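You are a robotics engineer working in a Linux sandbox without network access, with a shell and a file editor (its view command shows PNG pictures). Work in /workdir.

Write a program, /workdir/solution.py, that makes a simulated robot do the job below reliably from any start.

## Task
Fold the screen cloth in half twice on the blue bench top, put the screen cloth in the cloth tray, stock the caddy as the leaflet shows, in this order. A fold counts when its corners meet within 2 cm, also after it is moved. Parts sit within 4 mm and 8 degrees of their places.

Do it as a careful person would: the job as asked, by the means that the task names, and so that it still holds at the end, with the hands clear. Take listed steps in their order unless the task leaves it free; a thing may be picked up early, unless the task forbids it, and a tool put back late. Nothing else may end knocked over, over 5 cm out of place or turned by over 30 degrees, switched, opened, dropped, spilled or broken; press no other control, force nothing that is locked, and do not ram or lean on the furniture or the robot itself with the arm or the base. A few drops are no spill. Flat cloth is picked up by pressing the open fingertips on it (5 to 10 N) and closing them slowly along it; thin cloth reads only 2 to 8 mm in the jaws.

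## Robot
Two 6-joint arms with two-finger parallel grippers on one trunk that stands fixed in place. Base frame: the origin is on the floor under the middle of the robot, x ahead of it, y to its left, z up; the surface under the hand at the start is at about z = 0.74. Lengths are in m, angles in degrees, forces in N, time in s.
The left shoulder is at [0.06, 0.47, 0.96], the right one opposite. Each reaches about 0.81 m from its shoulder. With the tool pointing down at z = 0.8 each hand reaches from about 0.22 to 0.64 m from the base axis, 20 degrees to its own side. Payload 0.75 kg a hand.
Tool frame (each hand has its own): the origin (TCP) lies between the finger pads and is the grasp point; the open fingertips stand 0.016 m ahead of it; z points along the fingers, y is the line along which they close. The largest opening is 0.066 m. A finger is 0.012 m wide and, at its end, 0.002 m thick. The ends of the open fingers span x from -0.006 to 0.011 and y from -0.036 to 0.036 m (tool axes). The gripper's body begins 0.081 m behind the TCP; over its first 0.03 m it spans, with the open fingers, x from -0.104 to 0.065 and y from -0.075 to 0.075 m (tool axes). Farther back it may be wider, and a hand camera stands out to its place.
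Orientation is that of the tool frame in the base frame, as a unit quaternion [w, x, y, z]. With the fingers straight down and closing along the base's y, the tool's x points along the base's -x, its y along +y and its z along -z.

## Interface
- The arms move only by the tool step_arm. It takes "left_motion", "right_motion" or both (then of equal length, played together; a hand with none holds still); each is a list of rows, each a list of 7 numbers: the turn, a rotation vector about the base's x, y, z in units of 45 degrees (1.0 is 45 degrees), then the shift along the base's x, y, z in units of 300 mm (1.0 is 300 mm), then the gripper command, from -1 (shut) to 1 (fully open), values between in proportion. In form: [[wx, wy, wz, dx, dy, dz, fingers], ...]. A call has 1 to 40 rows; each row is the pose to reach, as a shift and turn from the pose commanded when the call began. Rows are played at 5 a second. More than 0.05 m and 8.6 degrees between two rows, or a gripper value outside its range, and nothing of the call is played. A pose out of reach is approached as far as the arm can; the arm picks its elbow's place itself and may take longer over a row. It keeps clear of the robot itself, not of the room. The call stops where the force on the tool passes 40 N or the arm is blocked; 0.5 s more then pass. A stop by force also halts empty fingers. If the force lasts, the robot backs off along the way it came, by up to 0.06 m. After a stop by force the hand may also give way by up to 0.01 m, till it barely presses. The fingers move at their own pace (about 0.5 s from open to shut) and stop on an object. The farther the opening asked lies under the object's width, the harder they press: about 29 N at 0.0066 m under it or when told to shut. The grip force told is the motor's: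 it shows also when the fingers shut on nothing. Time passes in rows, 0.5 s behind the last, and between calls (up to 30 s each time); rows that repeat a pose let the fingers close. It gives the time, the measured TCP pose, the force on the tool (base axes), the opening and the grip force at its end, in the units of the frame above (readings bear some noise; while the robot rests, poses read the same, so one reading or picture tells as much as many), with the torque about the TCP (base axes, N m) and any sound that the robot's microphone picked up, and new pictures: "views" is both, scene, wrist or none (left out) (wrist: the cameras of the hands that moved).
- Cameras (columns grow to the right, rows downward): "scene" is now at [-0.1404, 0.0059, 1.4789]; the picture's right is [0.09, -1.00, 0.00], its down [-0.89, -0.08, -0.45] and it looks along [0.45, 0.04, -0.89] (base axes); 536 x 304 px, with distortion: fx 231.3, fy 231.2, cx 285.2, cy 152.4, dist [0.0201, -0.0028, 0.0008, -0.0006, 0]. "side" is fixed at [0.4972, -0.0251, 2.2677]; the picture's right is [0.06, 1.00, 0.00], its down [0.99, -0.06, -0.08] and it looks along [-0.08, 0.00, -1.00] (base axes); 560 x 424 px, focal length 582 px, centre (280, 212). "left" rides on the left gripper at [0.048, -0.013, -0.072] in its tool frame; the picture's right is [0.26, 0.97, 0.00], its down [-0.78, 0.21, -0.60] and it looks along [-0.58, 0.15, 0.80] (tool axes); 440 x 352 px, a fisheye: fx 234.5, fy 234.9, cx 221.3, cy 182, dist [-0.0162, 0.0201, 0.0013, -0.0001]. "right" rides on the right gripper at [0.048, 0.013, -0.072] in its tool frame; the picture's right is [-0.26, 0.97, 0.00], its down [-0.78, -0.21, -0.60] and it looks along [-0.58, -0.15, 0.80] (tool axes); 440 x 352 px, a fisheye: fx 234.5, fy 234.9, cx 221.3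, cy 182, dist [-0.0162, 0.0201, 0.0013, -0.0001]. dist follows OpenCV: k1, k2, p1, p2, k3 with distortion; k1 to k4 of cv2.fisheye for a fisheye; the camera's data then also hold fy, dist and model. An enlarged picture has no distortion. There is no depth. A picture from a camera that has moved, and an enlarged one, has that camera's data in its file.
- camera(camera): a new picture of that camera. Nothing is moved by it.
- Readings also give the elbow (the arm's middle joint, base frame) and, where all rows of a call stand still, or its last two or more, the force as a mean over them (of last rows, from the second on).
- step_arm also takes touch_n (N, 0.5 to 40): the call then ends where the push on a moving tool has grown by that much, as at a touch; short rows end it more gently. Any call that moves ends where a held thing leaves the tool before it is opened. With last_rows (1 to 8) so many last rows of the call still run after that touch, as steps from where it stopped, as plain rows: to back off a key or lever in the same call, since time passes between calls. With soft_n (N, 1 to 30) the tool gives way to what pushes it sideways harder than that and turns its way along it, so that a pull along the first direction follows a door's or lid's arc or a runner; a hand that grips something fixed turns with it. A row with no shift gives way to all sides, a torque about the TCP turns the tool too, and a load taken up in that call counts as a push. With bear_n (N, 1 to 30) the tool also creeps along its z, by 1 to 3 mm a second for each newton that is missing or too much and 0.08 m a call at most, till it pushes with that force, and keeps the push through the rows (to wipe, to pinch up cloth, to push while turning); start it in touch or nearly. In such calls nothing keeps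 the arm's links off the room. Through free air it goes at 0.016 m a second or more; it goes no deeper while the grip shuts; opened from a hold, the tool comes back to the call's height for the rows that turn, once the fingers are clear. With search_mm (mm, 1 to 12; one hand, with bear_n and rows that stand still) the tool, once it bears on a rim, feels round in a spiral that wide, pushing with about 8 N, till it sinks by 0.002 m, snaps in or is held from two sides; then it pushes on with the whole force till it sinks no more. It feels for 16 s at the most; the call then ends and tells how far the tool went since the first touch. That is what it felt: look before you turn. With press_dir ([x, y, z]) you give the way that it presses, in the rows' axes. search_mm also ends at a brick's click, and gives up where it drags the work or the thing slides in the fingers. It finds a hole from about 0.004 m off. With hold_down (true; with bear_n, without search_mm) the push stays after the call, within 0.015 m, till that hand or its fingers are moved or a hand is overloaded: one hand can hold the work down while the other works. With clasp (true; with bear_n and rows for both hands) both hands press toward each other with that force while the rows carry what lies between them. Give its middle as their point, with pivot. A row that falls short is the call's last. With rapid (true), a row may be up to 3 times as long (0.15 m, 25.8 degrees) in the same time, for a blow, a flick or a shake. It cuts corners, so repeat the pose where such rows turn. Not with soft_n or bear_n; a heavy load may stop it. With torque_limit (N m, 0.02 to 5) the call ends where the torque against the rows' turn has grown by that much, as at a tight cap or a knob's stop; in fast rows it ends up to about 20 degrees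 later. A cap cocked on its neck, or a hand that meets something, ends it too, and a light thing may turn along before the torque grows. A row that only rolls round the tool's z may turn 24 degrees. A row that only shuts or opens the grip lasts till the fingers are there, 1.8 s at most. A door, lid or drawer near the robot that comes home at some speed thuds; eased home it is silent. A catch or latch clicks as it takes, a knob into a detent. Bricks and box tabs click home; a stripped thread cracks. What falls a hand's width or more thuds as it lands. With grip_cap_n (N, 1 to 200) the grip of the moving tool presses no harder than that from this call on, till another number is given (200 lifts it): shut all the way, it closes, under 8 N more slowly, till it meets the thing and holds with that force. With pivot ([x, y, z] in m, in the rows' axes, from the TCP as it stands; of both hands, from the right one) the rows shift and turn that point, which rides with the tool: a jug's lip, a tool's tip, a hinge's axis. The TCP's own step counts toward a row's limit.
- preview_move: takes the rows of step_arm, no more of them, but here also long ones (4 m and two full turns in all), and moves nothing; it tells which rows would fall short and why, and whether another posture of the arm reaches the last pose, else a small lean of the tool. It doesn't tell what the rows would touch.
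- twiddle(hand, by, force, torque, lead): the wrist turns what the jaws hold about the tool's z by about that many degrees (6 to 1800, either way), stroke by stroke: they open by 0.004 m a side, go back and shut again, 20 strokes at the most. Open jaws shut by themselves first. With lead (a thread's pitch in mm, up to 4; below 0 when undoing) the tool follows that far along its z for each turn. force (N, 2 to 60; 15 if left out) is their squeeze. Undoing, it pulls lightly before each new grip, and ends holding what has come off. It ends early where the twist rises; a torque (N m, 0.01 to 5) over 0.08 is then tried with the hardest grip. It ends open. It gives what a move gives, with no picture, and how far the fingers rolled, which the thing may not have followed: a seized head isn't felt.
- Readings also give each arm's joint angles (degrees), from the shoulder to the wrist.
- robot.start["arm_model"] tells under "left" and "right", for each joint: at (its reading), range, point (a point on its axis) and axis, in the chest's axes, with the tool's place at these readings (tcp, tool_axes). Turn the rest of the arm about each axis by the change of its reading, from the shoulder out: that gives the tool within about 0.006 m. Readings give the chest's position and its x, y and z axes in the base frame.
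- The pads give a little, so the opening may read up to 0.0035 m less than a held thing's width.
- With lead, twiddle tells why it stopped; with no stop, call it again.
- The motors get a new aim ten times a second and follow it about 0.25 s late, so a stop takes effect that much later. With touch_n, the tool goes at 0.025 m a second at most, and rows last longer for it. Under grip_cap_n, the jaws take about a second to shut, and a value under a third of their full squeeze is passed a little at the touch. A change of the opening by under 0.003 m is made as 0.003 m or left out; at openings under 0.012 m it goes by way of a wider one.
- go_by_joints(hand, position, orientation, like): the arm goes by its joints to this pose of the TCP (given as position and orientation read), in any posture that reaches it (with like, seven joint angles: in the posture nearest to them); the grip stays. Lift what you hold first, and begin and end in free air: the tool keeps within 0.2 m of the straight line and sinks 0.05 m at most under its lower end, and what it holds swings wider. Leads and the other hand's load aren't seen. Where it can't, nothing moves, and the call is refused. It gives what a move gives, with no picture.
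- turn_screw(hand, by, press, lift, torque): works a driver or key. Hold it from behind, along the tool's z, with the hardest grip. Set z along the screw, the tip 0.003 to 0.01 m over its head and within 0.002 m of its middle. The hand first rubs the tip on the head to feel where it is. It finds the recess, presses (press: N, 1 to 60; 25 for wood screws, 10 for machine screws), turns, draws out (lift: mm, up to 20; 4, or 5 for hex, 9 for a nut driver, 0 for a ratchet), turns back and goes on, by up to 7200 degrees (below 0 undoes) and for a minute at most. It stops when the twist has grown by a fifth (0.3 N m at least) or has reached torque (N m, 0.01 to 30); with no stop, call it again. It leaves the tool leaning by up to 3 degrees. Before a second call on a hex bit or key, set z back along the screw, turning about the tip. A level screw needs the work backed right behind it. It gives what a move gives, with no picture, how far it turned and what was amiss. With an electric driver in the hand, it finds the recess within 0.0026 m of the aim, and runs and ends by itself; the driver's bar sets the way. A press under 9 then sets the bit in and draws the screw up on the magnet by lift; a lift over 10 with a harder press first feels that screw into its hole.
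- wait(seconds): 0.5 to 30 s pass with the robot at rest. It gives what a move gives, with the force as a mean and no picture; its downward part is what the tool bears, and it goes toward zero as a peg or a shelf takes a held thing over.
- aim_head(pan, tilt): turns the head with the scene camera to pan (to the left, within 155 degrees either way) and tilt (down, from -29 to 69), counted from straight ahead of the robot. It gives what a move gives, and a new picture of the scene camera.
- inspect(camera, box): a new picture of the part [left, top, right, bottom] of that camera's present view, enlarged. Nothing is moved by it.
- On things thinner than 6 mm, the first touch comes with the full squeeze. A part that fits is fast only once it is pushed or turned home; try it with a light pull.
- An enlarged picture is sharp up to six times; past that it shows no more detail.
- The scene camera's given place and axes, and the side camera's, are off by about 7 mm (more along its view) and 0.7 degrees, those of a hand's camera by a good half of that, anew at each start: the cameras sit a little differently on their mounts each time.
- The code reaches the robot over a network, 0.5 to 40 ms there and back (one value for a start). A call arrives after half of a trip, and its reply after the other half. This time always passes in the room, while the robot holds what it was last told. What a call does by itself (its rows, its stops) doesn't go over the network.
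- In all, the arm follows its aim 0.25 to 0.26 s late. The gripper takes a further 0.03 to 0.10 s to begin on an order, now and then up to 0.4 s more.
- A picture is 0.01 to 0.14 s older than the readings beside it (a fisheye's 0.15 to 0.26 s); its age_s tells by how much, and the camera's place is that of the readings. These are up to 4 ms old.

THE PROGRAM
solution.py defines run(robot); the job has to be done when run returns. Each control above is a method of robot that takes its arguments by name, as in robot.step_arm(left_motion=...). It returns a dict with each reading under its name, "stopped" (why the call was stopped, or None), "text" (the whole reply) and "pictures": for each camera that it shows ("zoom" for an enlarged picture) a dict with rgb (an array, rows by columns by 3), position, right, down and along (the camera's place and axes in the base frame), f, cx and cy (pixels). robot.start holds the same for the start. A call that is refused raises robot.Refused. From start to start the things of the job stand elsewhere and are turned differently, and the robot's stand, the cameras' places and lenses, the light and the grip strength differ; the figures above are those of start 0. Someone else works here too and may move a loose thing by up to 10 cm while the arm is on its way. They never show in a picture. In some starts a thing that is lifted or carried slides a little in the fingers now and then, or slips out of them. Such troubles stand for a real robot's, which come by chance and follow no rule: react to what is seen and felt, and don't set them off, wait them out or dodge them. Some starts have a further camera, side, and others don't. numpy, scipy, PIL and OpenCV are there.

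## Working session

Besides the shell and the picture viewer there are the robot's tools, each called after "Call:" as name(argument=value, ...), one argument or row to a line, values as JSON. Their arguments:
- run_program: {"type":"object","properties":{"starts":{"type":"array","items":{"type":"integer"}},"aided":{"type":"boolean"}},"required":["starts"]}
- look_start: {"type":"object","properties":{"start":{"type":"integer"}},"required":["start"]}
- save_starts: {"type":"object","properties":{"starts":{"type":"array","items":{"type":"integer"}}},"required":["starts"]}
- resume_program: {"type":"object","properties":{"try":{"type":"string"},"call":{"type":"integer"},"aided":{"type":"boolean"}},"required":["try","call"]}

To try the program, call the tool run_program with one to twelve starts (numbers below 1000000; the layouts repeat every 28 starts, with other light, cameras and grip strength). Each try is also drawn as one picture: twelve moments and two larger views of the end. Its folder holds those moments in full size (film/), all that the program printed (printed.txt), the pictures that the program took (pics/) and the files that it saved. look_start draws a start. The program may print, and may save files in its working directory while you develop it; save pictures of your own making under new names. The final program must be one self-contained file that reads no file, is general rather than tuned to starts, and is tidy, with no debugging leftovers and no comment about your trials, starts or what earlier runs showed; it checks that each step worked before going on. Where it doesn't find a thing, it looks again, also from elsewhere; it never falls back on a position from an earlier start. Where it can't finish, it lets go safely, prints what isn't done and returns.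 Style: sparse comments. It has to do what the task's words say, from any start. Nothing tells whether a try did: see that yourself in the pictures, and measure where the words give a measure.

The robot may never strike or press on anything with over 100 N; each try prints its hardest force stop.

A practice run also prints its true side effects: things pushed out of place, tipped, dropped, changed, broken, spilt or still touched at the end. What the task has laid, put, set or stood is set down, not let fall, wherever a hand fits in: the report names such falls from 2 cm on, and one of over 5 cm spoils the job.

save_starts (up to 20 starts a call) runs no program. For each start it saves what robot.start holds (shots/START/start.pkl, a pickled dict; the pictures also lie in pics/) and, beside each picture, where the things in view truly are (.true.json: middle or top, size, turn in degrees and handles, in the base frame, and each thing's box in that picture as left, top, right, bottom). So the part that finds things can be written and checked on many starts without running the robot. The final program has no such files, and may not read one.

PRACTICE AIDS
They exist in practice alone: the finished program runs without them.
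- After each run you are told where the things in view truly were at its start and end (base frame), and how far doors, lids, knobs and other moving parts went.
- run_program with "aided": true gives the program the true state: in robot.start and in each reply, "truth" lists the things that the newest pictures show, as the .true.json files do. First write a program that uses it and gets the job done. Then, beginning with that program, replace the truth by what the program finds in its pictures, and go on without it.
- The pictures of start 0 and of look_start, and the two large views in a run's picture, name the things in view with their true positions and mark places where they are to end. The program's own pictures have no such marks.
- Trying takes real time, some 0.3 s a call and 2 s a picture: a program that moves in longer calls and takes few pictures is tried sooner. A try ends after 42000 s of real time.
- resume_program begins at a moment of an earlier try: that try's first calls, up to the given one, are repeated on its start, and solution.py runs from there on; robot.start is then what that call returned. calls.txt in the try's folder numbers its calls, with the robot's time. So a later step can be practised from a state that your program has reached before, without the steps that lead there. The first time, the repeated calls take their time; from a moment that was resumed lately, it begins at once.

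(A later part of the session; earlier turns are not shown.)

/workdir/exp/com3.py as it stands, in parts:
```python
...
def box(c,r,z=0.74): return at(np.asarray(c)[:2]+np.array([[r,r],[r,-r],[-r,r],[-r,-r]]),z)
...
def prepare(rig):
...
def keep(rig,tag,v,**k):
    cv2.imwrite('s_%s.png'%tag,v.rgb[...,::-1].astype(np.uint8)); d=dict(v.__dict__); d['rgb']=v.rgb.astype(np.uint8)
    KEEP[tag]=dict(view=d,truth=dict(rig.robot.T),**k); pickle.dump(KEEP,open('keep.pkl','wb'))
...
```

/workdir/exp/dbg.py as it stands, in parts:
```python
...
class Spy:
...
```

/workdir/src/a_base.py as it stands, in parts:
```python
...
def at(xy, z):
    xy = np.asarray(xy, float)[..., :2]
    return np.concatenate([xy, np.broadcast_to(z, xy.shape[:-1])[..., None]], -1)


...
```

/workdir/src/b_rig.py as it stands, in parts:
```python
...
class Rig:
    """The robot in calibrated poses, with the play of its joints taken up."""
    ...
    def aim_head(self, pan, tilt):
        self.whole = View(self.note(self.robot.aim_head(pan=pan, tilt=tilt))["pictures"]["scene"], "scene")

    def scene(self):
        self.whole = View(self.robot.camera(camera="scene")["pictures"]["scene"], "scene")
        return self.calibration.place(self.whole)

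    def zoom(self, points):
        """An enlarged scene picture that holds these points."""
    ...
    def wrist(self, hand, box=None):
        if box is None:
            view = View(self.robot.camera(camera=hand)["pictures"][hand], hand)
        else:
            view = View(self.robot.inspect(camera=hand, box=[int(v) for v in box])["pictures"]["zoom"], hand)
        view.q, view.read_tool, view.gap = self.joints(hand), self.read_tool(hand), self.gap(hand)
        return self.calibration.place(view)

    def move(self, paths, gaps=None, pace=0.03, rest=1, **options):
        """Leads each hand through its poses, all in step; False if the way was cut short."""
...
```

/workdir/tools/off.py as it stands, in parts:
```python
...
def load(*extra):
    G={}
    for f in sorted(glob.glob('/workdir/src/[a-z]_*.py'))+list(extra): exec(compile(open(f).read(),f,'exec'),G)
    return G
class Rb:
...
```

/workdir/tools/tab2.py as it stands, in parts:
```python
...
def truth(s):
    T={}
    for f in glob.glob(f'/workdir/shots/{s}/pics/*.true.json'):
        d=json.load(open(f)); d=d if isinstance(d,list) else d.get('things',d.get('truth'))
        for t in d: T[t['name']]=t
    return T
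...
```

```bash
cd /workdir; cat exp/dbg.py exp/tru.py exp/com3.py exp/com4.py exp/e33.py exp/e34.py
```

```text
import os,time,pickle
np.set_printoptions(precision=4,suppress=True,linewidth=200)
_LOG=open('log.txt','w',buffering=1)
def log(*a): print(*a,file=_LOG)
START=int(os.getcwd().split('start')[-1].split('_')[0]); K=START//28
class Spy:
    def __init__(s,rb): s.rb=rb; s.start=rb.start; s.Refused=rb.Refused; s.T={t['name']:t for t in rb.start.get('truth',[])}; s.T0=dict(s.T); s.n=0
    def __getattr__(s,n):
        def f(**k):
            r=getattr(s.rb,n)(**k); s.n+=1
            for t in r.get('truth',[]) or []: s.T[t['name']]=t
            if r.get('stopped'): log('STOP call',s.n,r['stopped'])
            elif n=='step_arm' and any(w in r['text'] for w in('short','reach','could not','limit')): log('SHORT call',s.n,[l[max(0,max(l.find(w) for w in('short','reach','limit'))-100):][:200] for l in r['text'].split('\n') if any(w in l for w in('short','reach','could not','limit'))][0][-200:])
            return r
        return f
def st(rig,tag,*hs):
    for h in hs or HANDS: log(tag,'#',rig.robot.n,h,rig.pose(h).round(3),'gap',rig.gap(h),'F',rig.reading[h+'_force'],rig.reading[h+'_grip_force'])
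def tc(rig): return np.array(rig.robot.T['screen cloth']['own_corners'])

_push=Rig.push
def _p(self,steps,**k):
    r=_push(self,steps,**k)
    for h,p in steps.items():
        if np.size(p)==7: log('  step',h,'%.1f got %.1f roll %.1f'%(p[5]*1000,(self.pose(h)[2]-0.74)*1000,self.pose(h)[5]),self.reading[h+'_force'])
    return r
Rig.push=_p
def true_solids(T,D=0):
    P={'solvent bottle':[(75,19),(93,10),(106,5)],'screen spray':[(80,16),(93,11),(108,7)],'air blower':[(52,22),(66,17),(108,7)]}
    S=[Solid(np.array(t['centre'][:2])+D,0.74+z/1000,radius=r/1000) for n,t in T.items() if n.split()[-1] in('bottle','spray','tube','blower','brush','torch','tub') for z,r in P.get(n,[(t['size'][2]*1000,t['size'][0]*500)])]
    t=T['cleaning caddy']; S.append(Solid(np.array(t['centre'][:2])+D,0.769,t['size'][:2],0,t['yaw']))
    b=np.array(T['blue bench top']['top'][:2]); t=T.get('cloth tray inside',{'top':b+[-.15,.335],'yaw':0})
    S.append(Solid(np.array(t['top'][:2])+D,0.765,(.22,.22),0,t['yaw']))
    return S+[TRUNK], b[0]-0.345
PARK={'left':np.array([0.35,0.52,1.04,0,0,0]),'right':np.array([0.32,-0.6,1.04,0,0,0])}
def box(c,r,z=0.74): return at(np.asarray(c)[:2]+np.array([[r,r],[r,-r],[-r,r],[-r,-r]]),z)
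def corners_now(rig,scene):
    rig.calibration.place(scene); return quad_corners(*rim_on_bench(scene,*cloth_rim(scene)))
def tip_pose(xy,z,heading,tilt=0,lean=(0,0)):
    R=turn([*np.radians(lean),0])@axes([0,0,0,heading,tilt,0]); return pose_of(at(xy,z+0.005*abs(np.sin(np.radians(tilt))))-R@[PAD_X,0,TIP],R)
def prepare(rig):
    rig.move(PARK,{h:FULL_GAP for h in HANDS},pace=0.04); rig.aim_head(0,50)
    c=np.array(rig.robot.T0['screen cloth']['centre'][:2]); scene=rig.zoom(box(c,0.19)); keep(rig,'a',scene)
    for h,s in(('right',-1),('left',1)):
        a=rig.arms[h]; V=[]
        for i,(dx,dy,z,tw,tilt,roll) in enumerate(((-0.01,0.19,0.92,-10,0,0),(-0.12,0.16,0.99,-25,10,8),(-0.13,0.1,0.91,30,0,-8),(-0.19,-0.04,0.96,-15,12,0))):
            xy=np.array([max(0.27,c[0]+dx),c[1]+s*dy]); d=xy-a.shoulder[:2]; xy=a.shoulder[:2]+unit(d)*min(norm(d),0.55)
            rig.move({h:np.array([*xy,z,bearing(c-xy)+s*tw,tilt,s*roll])},rest=3,pace=0.04); V.append(rig.wrist(h)); keep(rig,h+str(i),V[-1])
        rig.calibration.add_tips(V[-1],*find_tips(V))
        log(h,[match_rim(rig,v,scene) for v in V]); rig.move({h:[raised(rig.pose(h),0.06),PARK[h]]},pace=0.04)
    C=corners_now(rig,scene); T=tc(rig)[:,:2]
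    log('corner err',np.array([C[norm(C-t).argmin()]-t for t in T]).ravel()*1000)
    return scene,np.array([C[norm(C-t).argmin()] for t in T])
def shot(rig,tag,c,r,z=0.75):
    v=rig.zoom(box(c,r,z)); cv2.imwrite('s_%s.png'%tag,v.rgb[...,::-1].astype(np.uint8)); return v
def wshot(rig,tag,h):
    v=rig.wrist(h); cv2.imwrite('s_%s.png'%tag,v.rgb[...,::-1].astype(np.uint8)); return v


KEEP={}
def state(rig,f,tag,D):
    t=rig.robot.T['screen cloth']; Q=np.array(t['own_corners']); L=np.c_[f.local(Q[:,:2]+D),Q[:,2]-0.741]*1000; R=(L-L[0]*[1,1,0])
    m=1000*norm(Q[:,None]-Q).max(); log('R',dict(tag=tag,L=L.round().astype(int).tolist(),top=t['top_z'],open=t['lies_open']))
    return L/1000, ' '.join('(%.0f %.0f %.0f)'%tuple(r) for r in R[[3,2,1]])+' max %.0f top %.0f'%(m,t['top_z']*1000-740)
def keep(rig,tag,v,**k):
    cv2.imwrite('s_%s.png'%tag,v.rgb[...,::-1].astype(np.uint8)); d=dict(v.__dict__); d['rgb']=v.rgb.astype(np.uint8)
    KEEP[tag]=dict(view=d,truth=dict(rig.robot.T),**k); pickle.dump(KEEP,open('keep.pkl','wb'))
def aside(rig):
    p=rig.pose('left'); rig.move({'left':[np.r_[p[:2],max(p[2],0.88),p[3:]],np.r_[PARK['left'][:3],p[3]*0.5,0,0]]},pace=0.04)


def begin(robot):
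    rig=Rig(Spy(robot)); scene,C=prepare(rig); T0=tc(rig)[:,:2]
    together(rig,[hanging(rig,Frame(C.mean(0),bearing(C[0]+C[3]-C[1]-C[2])),0,0.16,0.3)],rest=3)
    for h in HANDS: v=rig.wrist(h); keep(rig,h+'h',v); log(h,match_rim(rig,v,scene))
    C=corners_now(rig,scene); C=np.array([C[norm(C-t).argmin()] for t in T0]); D=(C-T0).mean(0)
    return rig,C,D
mm=lambda a:' '.join('(%s)'%' '.join('%.0f'%(1000*v) for v in r) for r in a)
def park(rig):
    rig.move({h:[rig.pose(h)+[0,0.03*s,0.06,0,0,0],rig.pose(h)+[0,0.12*s,0.14,0,0,0],PARK[h]] for h,s in zip(HANDS,(1,-1))},pace=0.04)
def tips(rig,tag,h='left'):
    v=rig.wrist(h); p,R=v.tool; px=v.pixel(p+np.array([[x,y,z] for x in(0,0.02) for y in(-.04,.04) for z in(-.012,.02)])@R.T); half=v.size/2*np.clip((np.ptp(px,axis=0)/v.size).max(),1/6,1)
    m=np.clip((px.min(0)+px.max(0))/2,half,v.size-half); z=rig.wrist(h,np.r_[m-half,m+half]); cv2.imwrite('s_%s.png'%tag,z.rgb[...,::-1].astype(np.uint8))

def strip(robot):
    rig,C,D=begin(robot); S,edge=true_solids(rig.robot.T,D); F=Frame(C.mean(0),bearing(C[0]+C[3]-C[1]-C[2]))
    f,m=plan_strip(rig,C.mean(0),S,edge); log('T plan',f.origin.round(2),round(f.angle),round(m*1000))
    def look(tag,r=0.17,s=0,I=[3,0,1,2],z=0.75):
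        keep(rig,tag,rig.zoom(box(f.xy(s),r,z)),D=D,f=(f.origin,f.angle),I=I); t=rig.robot.T['screen cloth']; Q=tc(rig)[I]; L=np.c_[f.local(Q[:,:2]+D),Q[:,2]-0.741]; R=(L-L[0]*[1,1,0])
        return L,mm(R[1:])+' max %.0f top %.0f'%(1000*norm(Q[:,None]-Q).max(),t['top_z']*1000-740)
    for k in range(2):
        if first_fold(rig,(C[0]+C[3])/2-F.v*0.003,(C[1]+C[2])/2-F.v*0.003,f): break
        log('T missed'); rig.scene(); C=tc(rig)[:,:2]+D
    L,_=look('c'); log('T f1',mm([L[1]-L[0],L[2]-L[3]]),mm(L[[0,3],:2]))
    return rig,f,look,L,S,D
def finger_s(rig,f,side,h='left'):
    p=rig.pose(h); return [f.local(p[:3]+axes(p)@[0.008,y*rig.gap(h)/2,TIP]) for y in(-1,1)]
U,V=np.eye(2)
def packet(robot,short=0.008,sweep=0.02):
    rig,f,look,L,S,D=strip(robot); log('T lay',*hanging(rig,f,*LAYING[-1])['left'][4:].round())
    if np.abs(np.r_[L[2]-L[3],L[1]-L[0]]).max()>0.035: return
    gap,off,roll,shift=0.044,0.005,2.5,0.019
    R0=f.local(tip_of(rig.pose('right'))); c=L[2:,:2].mean(0)
    rig.move({'left':[open_corner(rig,f,-0.07,0.15,0.16),open_corner(rig,f,c[0]+0.015,c[1]-0.005,0.05)]},{'left':gap},rest=3)
    v=rig.wrist('left'); keep(rig,'h1',v,D=D,f=(f.origin,f.angle)); rim=rim_in(v,f)
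    side=c[1]+(edge_near(rim,c+[0.03,0],V) or 0); t0=side-0.024; end=c[0]-(edge_near(rim,[c[0],t0],-U,0.015) or 0)
    aim=end-off+gap/2
    for k in range(3):
        touch_down(rig,{'left':open_corner(rig,f,aim,t0,0.002,-roll)},gap,6); rig.grip({'left':gap},rest=1)
        v=rig.wrist('left'); rear=min(finger_s(rig,f,0),key=lambda a:a[0]); e=edge_near(rim_in(v,f),rear,-U,0.02)
        log('T land',mm([[end-rear[0],rear[1]-t0,-(e or 0),tip_of(rig.pose('left'))[2]-BENCH]]),'%.1f'%rig.pose('left')[5])
        if e is None or -0.0005<-e<0.011: break
        aim+=-e-off; rig.move({'left':raised(rig.pose('left'),0.04)},pace=0.012)
    close_by(rig,f.u,gap,shift); p1=f.local(tip_of(rig.pose('left'))); g0=rig.gap('left'); back=drawn_back(f); ds=p1[0]-R0[0]
    def both(s,z,ds=0,dt=0): return {'left':open_corner(rig,f,s+ds,t0+dt,z),'right':closed_corner(rig,f,s,R0[1]+0.004+dt,z)}
    together(rig,[both(R0[0]+0.005,0.03,ds),both(R0[0]-back+0.02,0.06,ds)],pace=0.01,rest=2); tips(rig,'k4'); L1,_=look('l',0.2,-0.05); log('T take',g0,rig.gap('left'),mm([L1[3]-L1[2]]),'drawn %.0f'%(back*1000),mm([L1[0]-L[0],L1[1]-L1[0]]))
    keep(rig,'lr',rig.wrist('right'),D=D,f=(f.origin,f.angle))
    if norm(L1[3]-L1[2])>0.02: return
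    far=(L1[0,0]+L1[1,0])/2; dt=(L1[0,1]+L1[1,1])/2-L[2:,1].mean(); e=far-0.04-short; er=far-0.052-short; low=0.013
    together(rig,[both(far-0.22,0.08,ds,dt/3),both(far-0.16,0.088,ds,dt*2/3),both(er-0.045,0.065,e-er,dt),both(er-0.015,0.035,e-er,dt),both(er,0.016,e-er,dt)],pace=0.012,rest=2)
    L2,txt=look('n',0.11,far-0.075); log('T  held',txt,rig.gap('left'),mm([L2[0]-L1[0]]))
    P=lambda s,z,t=t0+dt:open_corner(rig,f,s,t,z); Q=lambda s,z:closed_corner(rig,f,s,R0[1]+0.004+dt,z)
    rig.move({'left':P(e+0.003,low)},pace=0.004); rig.move({'left':P(e+0.018,low),'right':Q(er+0.008,0.014)},{'left':0.03,'right':0.024},pace=0.004,grip_cap_n=200); tips(rig,'k5')
    rig.move({'left':P(e+0.018+sweep,low),'right':Q(er+0.012+sweep,0.016)},pace=0.006); z=tip_of(rig.pose('left'))[2]-BENCH; tips(rig,'k6'); inc=incline(rig.pose('right'))
    rig.move({'right':[Q(er+0.015+sweep,0.05),closed_corner(rig,f,er-0.02,R0[1]-0.04,0.12),PARK['right']],'left':[P(e+0.022+sweep,0.06),P(far,0.11,0.12),P(e+0.04,0.14,0.2)]},pace=0.02)
    f.__init__(f.xy(far-0.15),f.angle); L,txt=look('g',0.11,0.075); log('T f2 sweep %.0f z %.0f inc %.0f'%(sweep*1000,z*1000,inc),txt)
    return rig,f,look,L,S,D
def run(robot):
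    rng=np.random.default_rng(START+33); ch=lambda *a:a[rng.integers(len(a))]
    r=packet(robot,0.006,ch(0.008,0.025))
    if not r: return
    rig,f,look,L,S,D=r
    rig.robot.wait(seconds=10); L,txt=look('g2',0.11,0.075); log('T wait',txt)
    if np.ptp(L[:,:2],axis=0).max()>0.035: return
    tray=S[-2]; t=L[:,1].mean()-0.06; gap=0.064; how=('turn','hang')[START%2]; edge=L[:,0].max()
    rig.move({'left':across(rig,f,edge-0.025,t,0.06)},{'left':gap},rest=3); v=rig.wrist('left'); keep(rig,'h3',v,D=D,f=(f.origin,f.angle)); e=edge_near(rim_in(v,f),[edge,t],U,0.015); edge+=e or 0
    touch_down(rig,{'left':across(rig,f,edge+0.005-gap/2,t,0.003,3)},gap,5); rig.grip({'left':gap},rest=1); tips(rig,'k7')
    v=rig.wrist('left'); rear=max(finger_s(rig,f,0),key=lambda a:a[0]); e2=edge_near(rim_in(v,f),rear,U,0.02); log('T edge',mm([[e or 0,-(e2 or 0),tip_of(rig.pose('left'))[2]-BENCH]]),'%.1f'%rig.pose('left')[5])
    close_by(rig,-f.u,gap,0.032,2,0.010); gs=rig.gap('left')
    rig.push({"left": [[0, 0, 0, 0, 0, z, 0] for z in (0.004, 0.008, 0.012, 0.012)]}); tips(rig,'k8'); held=f.local(tip_of(rig.pose('left'))); g0=rig.gap('left'); a=Frame(f.xy(*held),f.angle)
    A=lambda g,z,s=0:across(rig,g,s,0,z)
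    if how=='turn':
        g=Frame(tray.centre+[-0.012,0.03],90); way=[A(a,0.04,0.01),A(between(a,g,0.3),0.075),A(g,0.075,-0.1),A(g,0.045,-0.03),A(g,0.021)]
    else:
        g=Frame(tray.centre+[0.03,0.012],0); b=Frame(g.xy(-0.095),0); way=[A(a,0.04,-0.005),A(a,0.14,-0.05),A(b,0.14),A(b,0.105),A(b,0.085,0.02),A(g,0.045,-0.03),A(g,0.021)]
    rig.move({'left':way},pace=0.012); g1=rig.gap('left'); f.__init__(tray.centre,g.angle); L,txt=look('i',0.13); log('T  down',txt); rig.grip({'left':0.03},rows=4,rest=2,grip_cap_n=200); rig.move({'left':raised(rig.pose('left'),0.1)},pace=0.015)
    rig.move({'left':PARK['left']+[0,0.15,0,0,0,0]}); L,txt=look('j',0.13); log('T tray',how,gs,g0,g1,txt,mm([L[0]]))
_tg=together; WN=[0]
def together(rig,stations,*a,**k):
    r=_tg(rig,stations,*a,**k); WN[0]+=1
    if 2<=WN[0]<=4:
        rig.scene(); Q=tc(rig); log('W',WN[0],mm([Q[0]-Q[3],Q[1]-Q[2]]),[rig.gap(h) for h in HANDS]); tips(rig,'w%d'%WN[0])
    return r
def iron(rig,f,s,t,by,hold=0):
    P=lambda s,z:fingers_at(rig.arms['left'],f.xy(s,t),z,f.angle-90,0,0,30)
    rig.move({'left':P(s,0.06)},{'left':0.0}); touch_down(rig,{'left':P(s,0.006)},0.0,3)
    if hold: rig.robot.wait(seconds=hold)
    if by: rig.push({'left':[[0,0,0,*f.u*by*k,0,0] for k in(.25,.5,.75,1,1)]})
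    p=f.local(tip_of(rig.pose('left'))); rig.move({'left':[raised(rig.pose('left'),0.04),open_corner(rig,f,0.1,0.2,0.14)]},pace=0.02); return p
def run(robot):
    rng=np.random.default_rng(START+34); ch=lambda *a:a[rng.integers(len(a))]
    r=packet(robot,0.0,0.02)
    if not r: return
    rig,f,look,L,S,D=r
    for k,(ds,dt,by,hold) in enumerate(((-0.002,-0.012,0,0),(-0.002,-0.012,0,8),(-0.012,-0.012,0.03,0)) if START%2 else ((-0.014,-0.012,0.028,0),(-0.002,-0.12,0,0),(0.0,-0.01,0,8))):
        p=iron(rig,f,L[3,0]+ds,L[3,1]+dt,by,hold); q=L[3,:2]; L,txt=look('t%d'%k,0.11,0.075); log('T iron',by,hold,mm([p-q]),txt)
```

```bash
cd /workdir; cat tools/mk.sh tools/ru.sh tools/off.py tools/tab2.py tools/lint.py tools/an3.py
```

```text
#!/bin/sh
cd /workdir; cat src/[abc]*_*.py exp/dbg.py "$@" > solution.py; python3 tools/lint.py
#!/bin/sh
for d in /workdir/runs/$1_*; do echo ${d##*start}; grep -E "^($2) " $d/log.txt | sed "s/'//g; s/  */ /g; s/, / /g; s/: /=/g; s/np.float64//g; s/\.\([] ]\)/\1/g" | cut -c1-${3:-170}; done
import sys,pickle,glob,time; sys.path.insert(0,'/workdir/tools')
from tab2 import truth
def load(*extra):
    G={}
    for f in sorted(glob.glob('/workdir/src/[a-z]_*.py'))+list(extra): exec(compile(open(f).read(),f,'exec'),G)
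    return G
class Rb:
    def __init__(s,n): s.start=pickle.load(open(f'/workdir/shots/{n}/start.pkl','rb'))
def views(G,run,start):
    K=pickle.load(open(f'/workdir/runs/{run}_start{start}/keep.pkl','rb'))
    for k in K.values():
        v=G['View'].__new__(G['View']); v.__dict__.update(k['view']); v.rgb=v.rgb.astype('float32'); k['view']=v
    return K
import json,glob,numpy as np
np.set_printoptions(precision=2,suppress=True,linewidth=200)
def truth(s):
    T={}
    for f in glob.glob(f'/workdir/shots/{s}/pics/*.true.json'):
        d=json.load(open(f)); d=d if isinstance(d,list) else d.get('things',d.get('truth'))
        for t in d: T[t['name']]=t
    return T
if __name__=='__main__':
  for s in range(28):
    T=truth(s); C=np.array(T['screen cloth']['own_corners'])[:,:2]; c=C.mean(0)
    L=(C[0]+C[3])/2; R=(C[1]+C[2])/2; e=(R-L)/np.linalg.norm(R-L); L=L+e*.016; R=R-e*.016
    P=[(np.linalg.norm(np.array(t['centre'][:2])-R),n) for n,t in T.items() if n.split()[-1] in('bottle','spray','tube','blower','brush','torch','tub')]
    b=T['blue bench top']; bc=b.get('centre',b.get('top')); g=lambda n:(lambda t:t.get('centre',t.get('top',[0,0])))(T.get(n,{})); tr=g('cloth tray inside'); ca=g('cleaning caddy')
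    ymax=max(t['centre'][1] for n,t in T.items() if n.split()[-1] in('bottle','spray','tube','blower','brush','torch','tub'))
    print(s,'c',c,'yaw %3.0f'%(np.degrees(np.arctan2(e[1],e[0]))+90),'reach L %.2f R %.2f'%(np.linalg.norm(L-[.06,.47]),np.linalg.norm(R-[.06,-.47])),'part %.3f'%min(P)[0],'ymax %.2f'%ymax,'edge %.2f'%(bc[0]-.345),'tray',np.array(tr[:2]),'caddy',np.array(ca[:2]))
import ast,sys,builtins,symtable
src=open(sys.argv[1] if len(sys.argv)>1 else '/workdir/solution.py').read()
top=symtable.symtable(src,'s','exec')
G={s.get_name() for s in top.get_symbols() if s.is_assigned() or s.is_imported() or s.is_namespace()}|set(dir(builtins))
used=set()
def walk(t):
    for s in t.get_symbols():
        if s.is_referenced() and (s.is_global() or t is top):
            used.add(s.get_name())
            if s.get_name() not in G: print('UNDEFINED',s.get_name(),'in',t.get_name(),t.get_lineno())
    for c in t.get_children(): walk(c)
walk(top)
if len(sys.argv)>2:
    print('unused globals:',sorted(G-used-set(dir(builtins))))
    tree=ast.parse(src); attrs={n.attr for n in ast.walk(tree) if isinstance(n,ast.Attribute) and isinstance(n.ctx,ast.Load)}
    for c in ast.walk(tree):
        if isinstance(c,ast.ClassDef):
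            for f in c.body:
                if isinstance(f,ast.FunctionDef) and f.name not in attrs and not f.name.startswith('__'): print('unused method',c.name,f.name)
        if isinstance(c,ast.FunctionDef):
            st={n.id for n in ast.walk(c) if isinstance(n,ast.Name) and isinstance(n.ctx,ast.Store)}|{a.arg for a in c.args.args}
            ld={n.id for n in ast.walk(c) if isinstance(n,ast.Name) and isinstance(n.ctx,ast.Load)}
            u=st-ld-{'_','self'}
            if u: print('unused local',c.name,u)
import pickle,sys; sys.path.insert(0,'tools')
from kin import *
from cam import *
from scipy.optimize import least_squares
from scipy.ndimage import gaussian_filter1d
RC=np.array([[-88,31],[-29,31],[25.5,31],[86.5,31],[-88,-34.5],[-29,-34.5],[25.5,-34.5],[86.5,-34.5]])/1000
RR=np.array([41,35,32,47,29,24,26,38])/2000+0.00225
ANG=np.linspace(0,2*np.pi,32,endpoint=False); DIR=np.c_[np.cos(ANG),np.sin(ANG)]
def lift(uv,R,t): return uv@R[:,:2].T+t
def coarse(c,V,R,t):
    best=None; res=0.0015
    a,b=np.meshgrid(np.arange(-0.18,0.18,res),np.arange(-0.12,0.12,res)); G=np.stack([a,b],-1)
    for yaw in np.radians(np.arange(-8,9,2)):
      for sc in (0.94,1,1.06):
        R2=R@rv([0,0,yaw]); im=samp(V,c.proj(lift(G*sc,R2,t)))
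        im=np.tanh((im-cv2.GaussianBlur(im,(0,0),3))/20)
        T=np.zeros((84,160),np.float32)
        for (u,v),r in zip(RC,RR): cv2.circle(T,(int((u/res+80)*16),int((v/res+42)*16)),int(r/res*16),1,3,cv2.LINE_AA,4)
        T-=cv2.GaussianBlur(T,(0,0),3)
        M=cv2.matchTemplate(im,T,cv2.TM_CCORR); j,i=np.unravel_index(M.argmax(),M.shape)
        if best is None or M.max()>best[0]:
            t2=lift(G[j+42,i+80]*sc,R2,t); best=(M.max(),R2,c.p+(t2-c.p)/sc)
    return best[1:]
def fit(c,R,t):
    V=c.rgb.max(2).astype(np.float32)
    R,t=coarse(c,V,R,t)
    for w in (0.005,0.004,0.002,0.0015):
        o=np.arange(-0.010,0.01001,0.00025)
        uv=RC[:,None,None]+DIR[None,:,None]*(RR[:,None,None]+o)[...,None]
        pr=samp(V,c.proj(lift(uv,R,t))); g=gaussian_filter1d(pr,2,axis=-1,order=1)
        S=np.minimum(np.roll(g,9,-1),-np.roll(g,-9,-1)); S2=np.roll(g,9,-1)-np.roll(g,-9,-1); S2[...,np.abs(o)>w]=-1e9
        k=S2.argmax(-1); ok=(np.take_along_axis(S,k[...,None],-1)[...,0]>1.0)&(np.abs(o[k])<w-1e-4)
        ri,ai=np.nonzero(ok); P=lift(RC[ri]+DIR[ai]*(RR[ri]+o[k[ok]])[:,None],R,t); D=(P-c.p); D/=np.linalg.norm(D,axis=1)[:,None]
        def res(x,R=R,t=t):
            R2=rv(x[:3])@R; t2=t+x[3:]; n=R2[:,2]
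            X=c.p+D*(((t2-c.p)@n)/(D@n))[:,None]; return (np.linalg.norm((X-t2)@R2[:,:2]-RC[ri],axis=1)-RR[ri])*1000
        s=least_squares(res,np.zeros(6),loss='cauchy',f_scale=0.4); R=rv(s.x[:3])@R; t=t+s.x[3:]
    return R,t,ri,D,s.fun
if __name__=='__main__':
  ALL=[]
  for k in (3,8,13):
    Dd=pickle.load(open(f'runs/006_start{k}/log.pkl','rb')); A=Arm(Dd['start'],'right'); K=Dd['truth']['cleaning caddy']
    Rk=rv([0,0,np.radians(K['yaw'])]); tk=np.array(K['centre'])+[0,0,0.0148]
    for l in Dd['L'][:22]:
        r=l['r']; c=Cam(r['pictures']['right']); R,t,ri,D,f=fit(c,Rk,tk)
        Q=Rk@R.T; tr=lambda X:Q@(X-t)+tk
        p=np.array(r['right_position']); q=np.array(r['right_joint angles'])[IDX]
        inl=np.abs(f)<0.6
        ALL.append(dict(k=k,q=q,Q=Q,p=p,pt=tr(p),R=q2R(r['right_orientation']),n=inl.sum(),obs=(c.p,D[inl],ri[inl],R,t),F=r['right_force'],cp=l['cp'],cR=l['cR']))
        if k==3: print(inl.sum(),'%.2f'%f[inl].std(),'rot',np.degrees(logR(Q)).round(1),'tcp',((tr(p)-p)*1000).round(1),'q',q.round(0))
  pickle.dump(ALL,open('v/all3.pkl','wb'))
```

View /workdir/v/layouts.png

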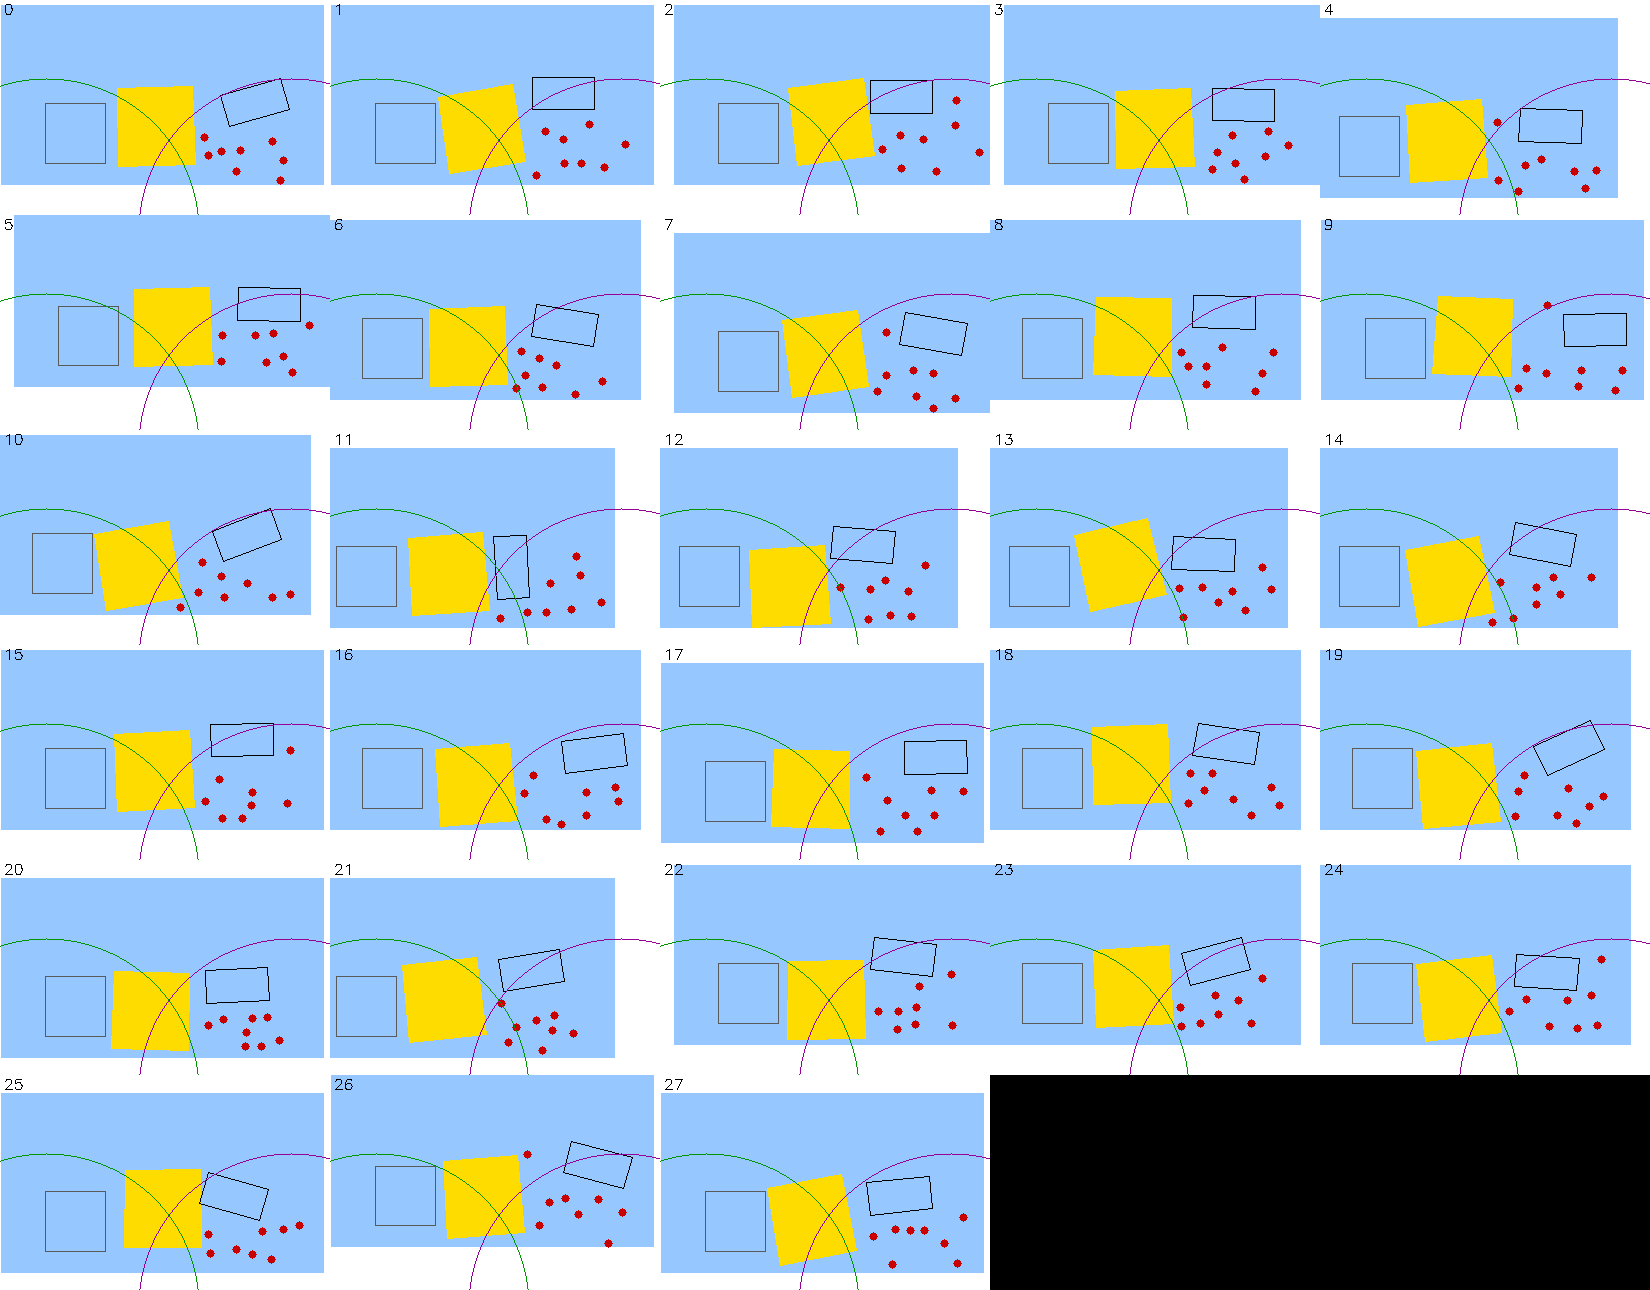

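View /workdir/start0/pics/000_scene.png

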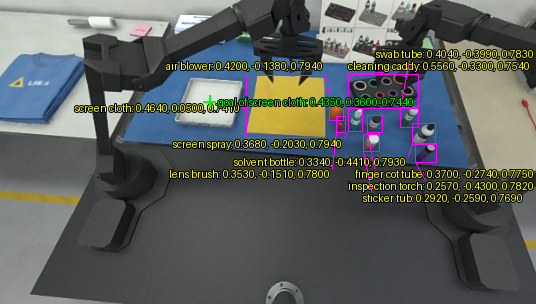

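```bash
cd /workdir; cat > exp/e35.py <<'EOF'
def run(robot):
    rig=Rig(Spy(robot)); scene,C=prepare(rig); T=rig.robot.T
    keep(rig,'w0',rig.scene())
    keep(rig,'tray',rig.zoom(box([0.42,0.42],0.24)))
    keep(rig,'p0',rig.zoom(at([[0.17,0.05],[0.17,-0.62],[0.7,0.05],[0.7,-0.62]],0.78)))
    rig.aim_head(-28,48); keep(rig,'w1',rig.scene())
    keep(rig,'p1',rig.zoom(at([[0.17,0.05],[0.17,-0.62],[0.7,0.05],[0.7,-0.62]],0.78)))
    keep(rig,'cad',rig.zoom(box(T['cleaning caddy']['centre'],0.15,0.76)))
    for i,p in enumerate(([0.27,-0.3,1.0,0,-5,0],[0.33,-0.52,1.0,60,0,0],[0.36,-0.1,1.0,-70,0,0])):
        rig.move({'right':np.array(p)},rest=3,pace=0.04); keep(rig,'r%d'%i,rig.wrist('right'))
    pickle.dump((rig.calibration.x,robot.start),open('cal.pkl','wb'))
EOF
tools/mk.sh exp/d_g.py exp/tru.py exp/com3.py exp/e35.py
python3 - <<'EOF'
import sys; sys.path.insert(0,'/workdir/tools')
from off import *
import numpy as np
np.set_printoptions(precision=3,suppress=True,linewidth=200)
G=load(); st=Rb(0).start
a=G['Arm'](st,'right'); print(np.degrees(a.range)); print(a.points,a.dirs,np.degrees(a.home),a.tcp)
for s in range(28):
    T=truth(s); d=[np.hypot(t['centre'][0]-.06,t['centre'][1]+.47) for n,t in T.items() if n.split()[-1] in('bottle','spray','tube','blower','brush','torch','tub')]
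    print(s,'%.2f %.2f'%(min(d),max(d)),len(d),end=' | ')
print(truth(0)['lens brush'],truth(0)['cleaning caddy'])
print(list(truth(0)))
EOF
```

```text
[[-175.  175.]
 [-104.   70.]
 [   2.  178.]
 [-175.  175.]
 [-105.  126.]
 [-175.  175.]]
[[ 0.06  -0.47   0.912]
 [ 0.06  -0.47   0.96 ]
 [ 0.128 -0.422  1.254]
 [ 0.286 -0.31   1.207]
 [ 0.366 -0.254  1.183]
 [ 0.365 -0.254  1.078]] [[ 0.     0.     1.   ]
 [-0.578  0.816  0.   ]
 [-0.578  0.816  0.   ]
 [ 0.793  0.561 -0.238]
 [-0.578  0.816 -0.   ]
 [-0.009 -0.007 -1.   ]] [35.3   4.55 99.23 -0.02 76.87 35.14] [ 0.364 -0.255  0.983]
0 0.20 0.49 8 | 1 0.25 0.48 8 | 2 0.24 0.50 8 | 3 0.25 0.41 8 | 4 0.19 0.61 8 | 5 0.28 0.50 8 | 6 0.26 0.53 8 | 7 0.16 0.50 8 | 8 0.24 0.53 8 | 9 0.21 0.59 8 | 10 0.26 0.51 8 | 11 0.24 0.49 8 | 12 0.23 0.51 8 | 13 0.24 0.48 8 | 14 0.32 0.52 8 | 15 0.28 0.49 8 | 16 0.27 0.51 8 | 17 0.22 0.50 8 | 18 0.26 0.53 8 | 19 0.24 0.51 8 | 20 0.20 0.41 8 | 21 0.29 0.57 8 | 22 0.25 0.45 8 | 23 0.28 0.50 8 | 24 0.26 0.51 8 | 25 0.20 0.42 8 | 26 0.25 0.69 8 | 27 0.17 0.40 8 | {'name': 'lens brush', 'centre': [0.353, -0.151, 0.78], 'size': [0.021, 0.021, 0.08], 'yaw': 36.0, 'tilt': 0, 'foot_top_z': [0.74, 0.82], 'box': [69, 66, 104, 94]} {'name': 'cleaning caddy', 'centre': [0.556, -0.33, 0.754], 'size': [0.24, 0.125, 0.028], 'yaw': -74.0, 'tilt': 0, 'foot_top_z': [0.74, 0.768], 'box': [-6, 122, 66, 150]}
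['screen cloth', 'blue bench top', 'cloth tray inside', 'cleaning caddy', 'solvent bottle', 'screen spray', 'finger cot tube', 'air blower', 'swab tube', 'lens brush', 'inspection torch', 'sticker tub']
```

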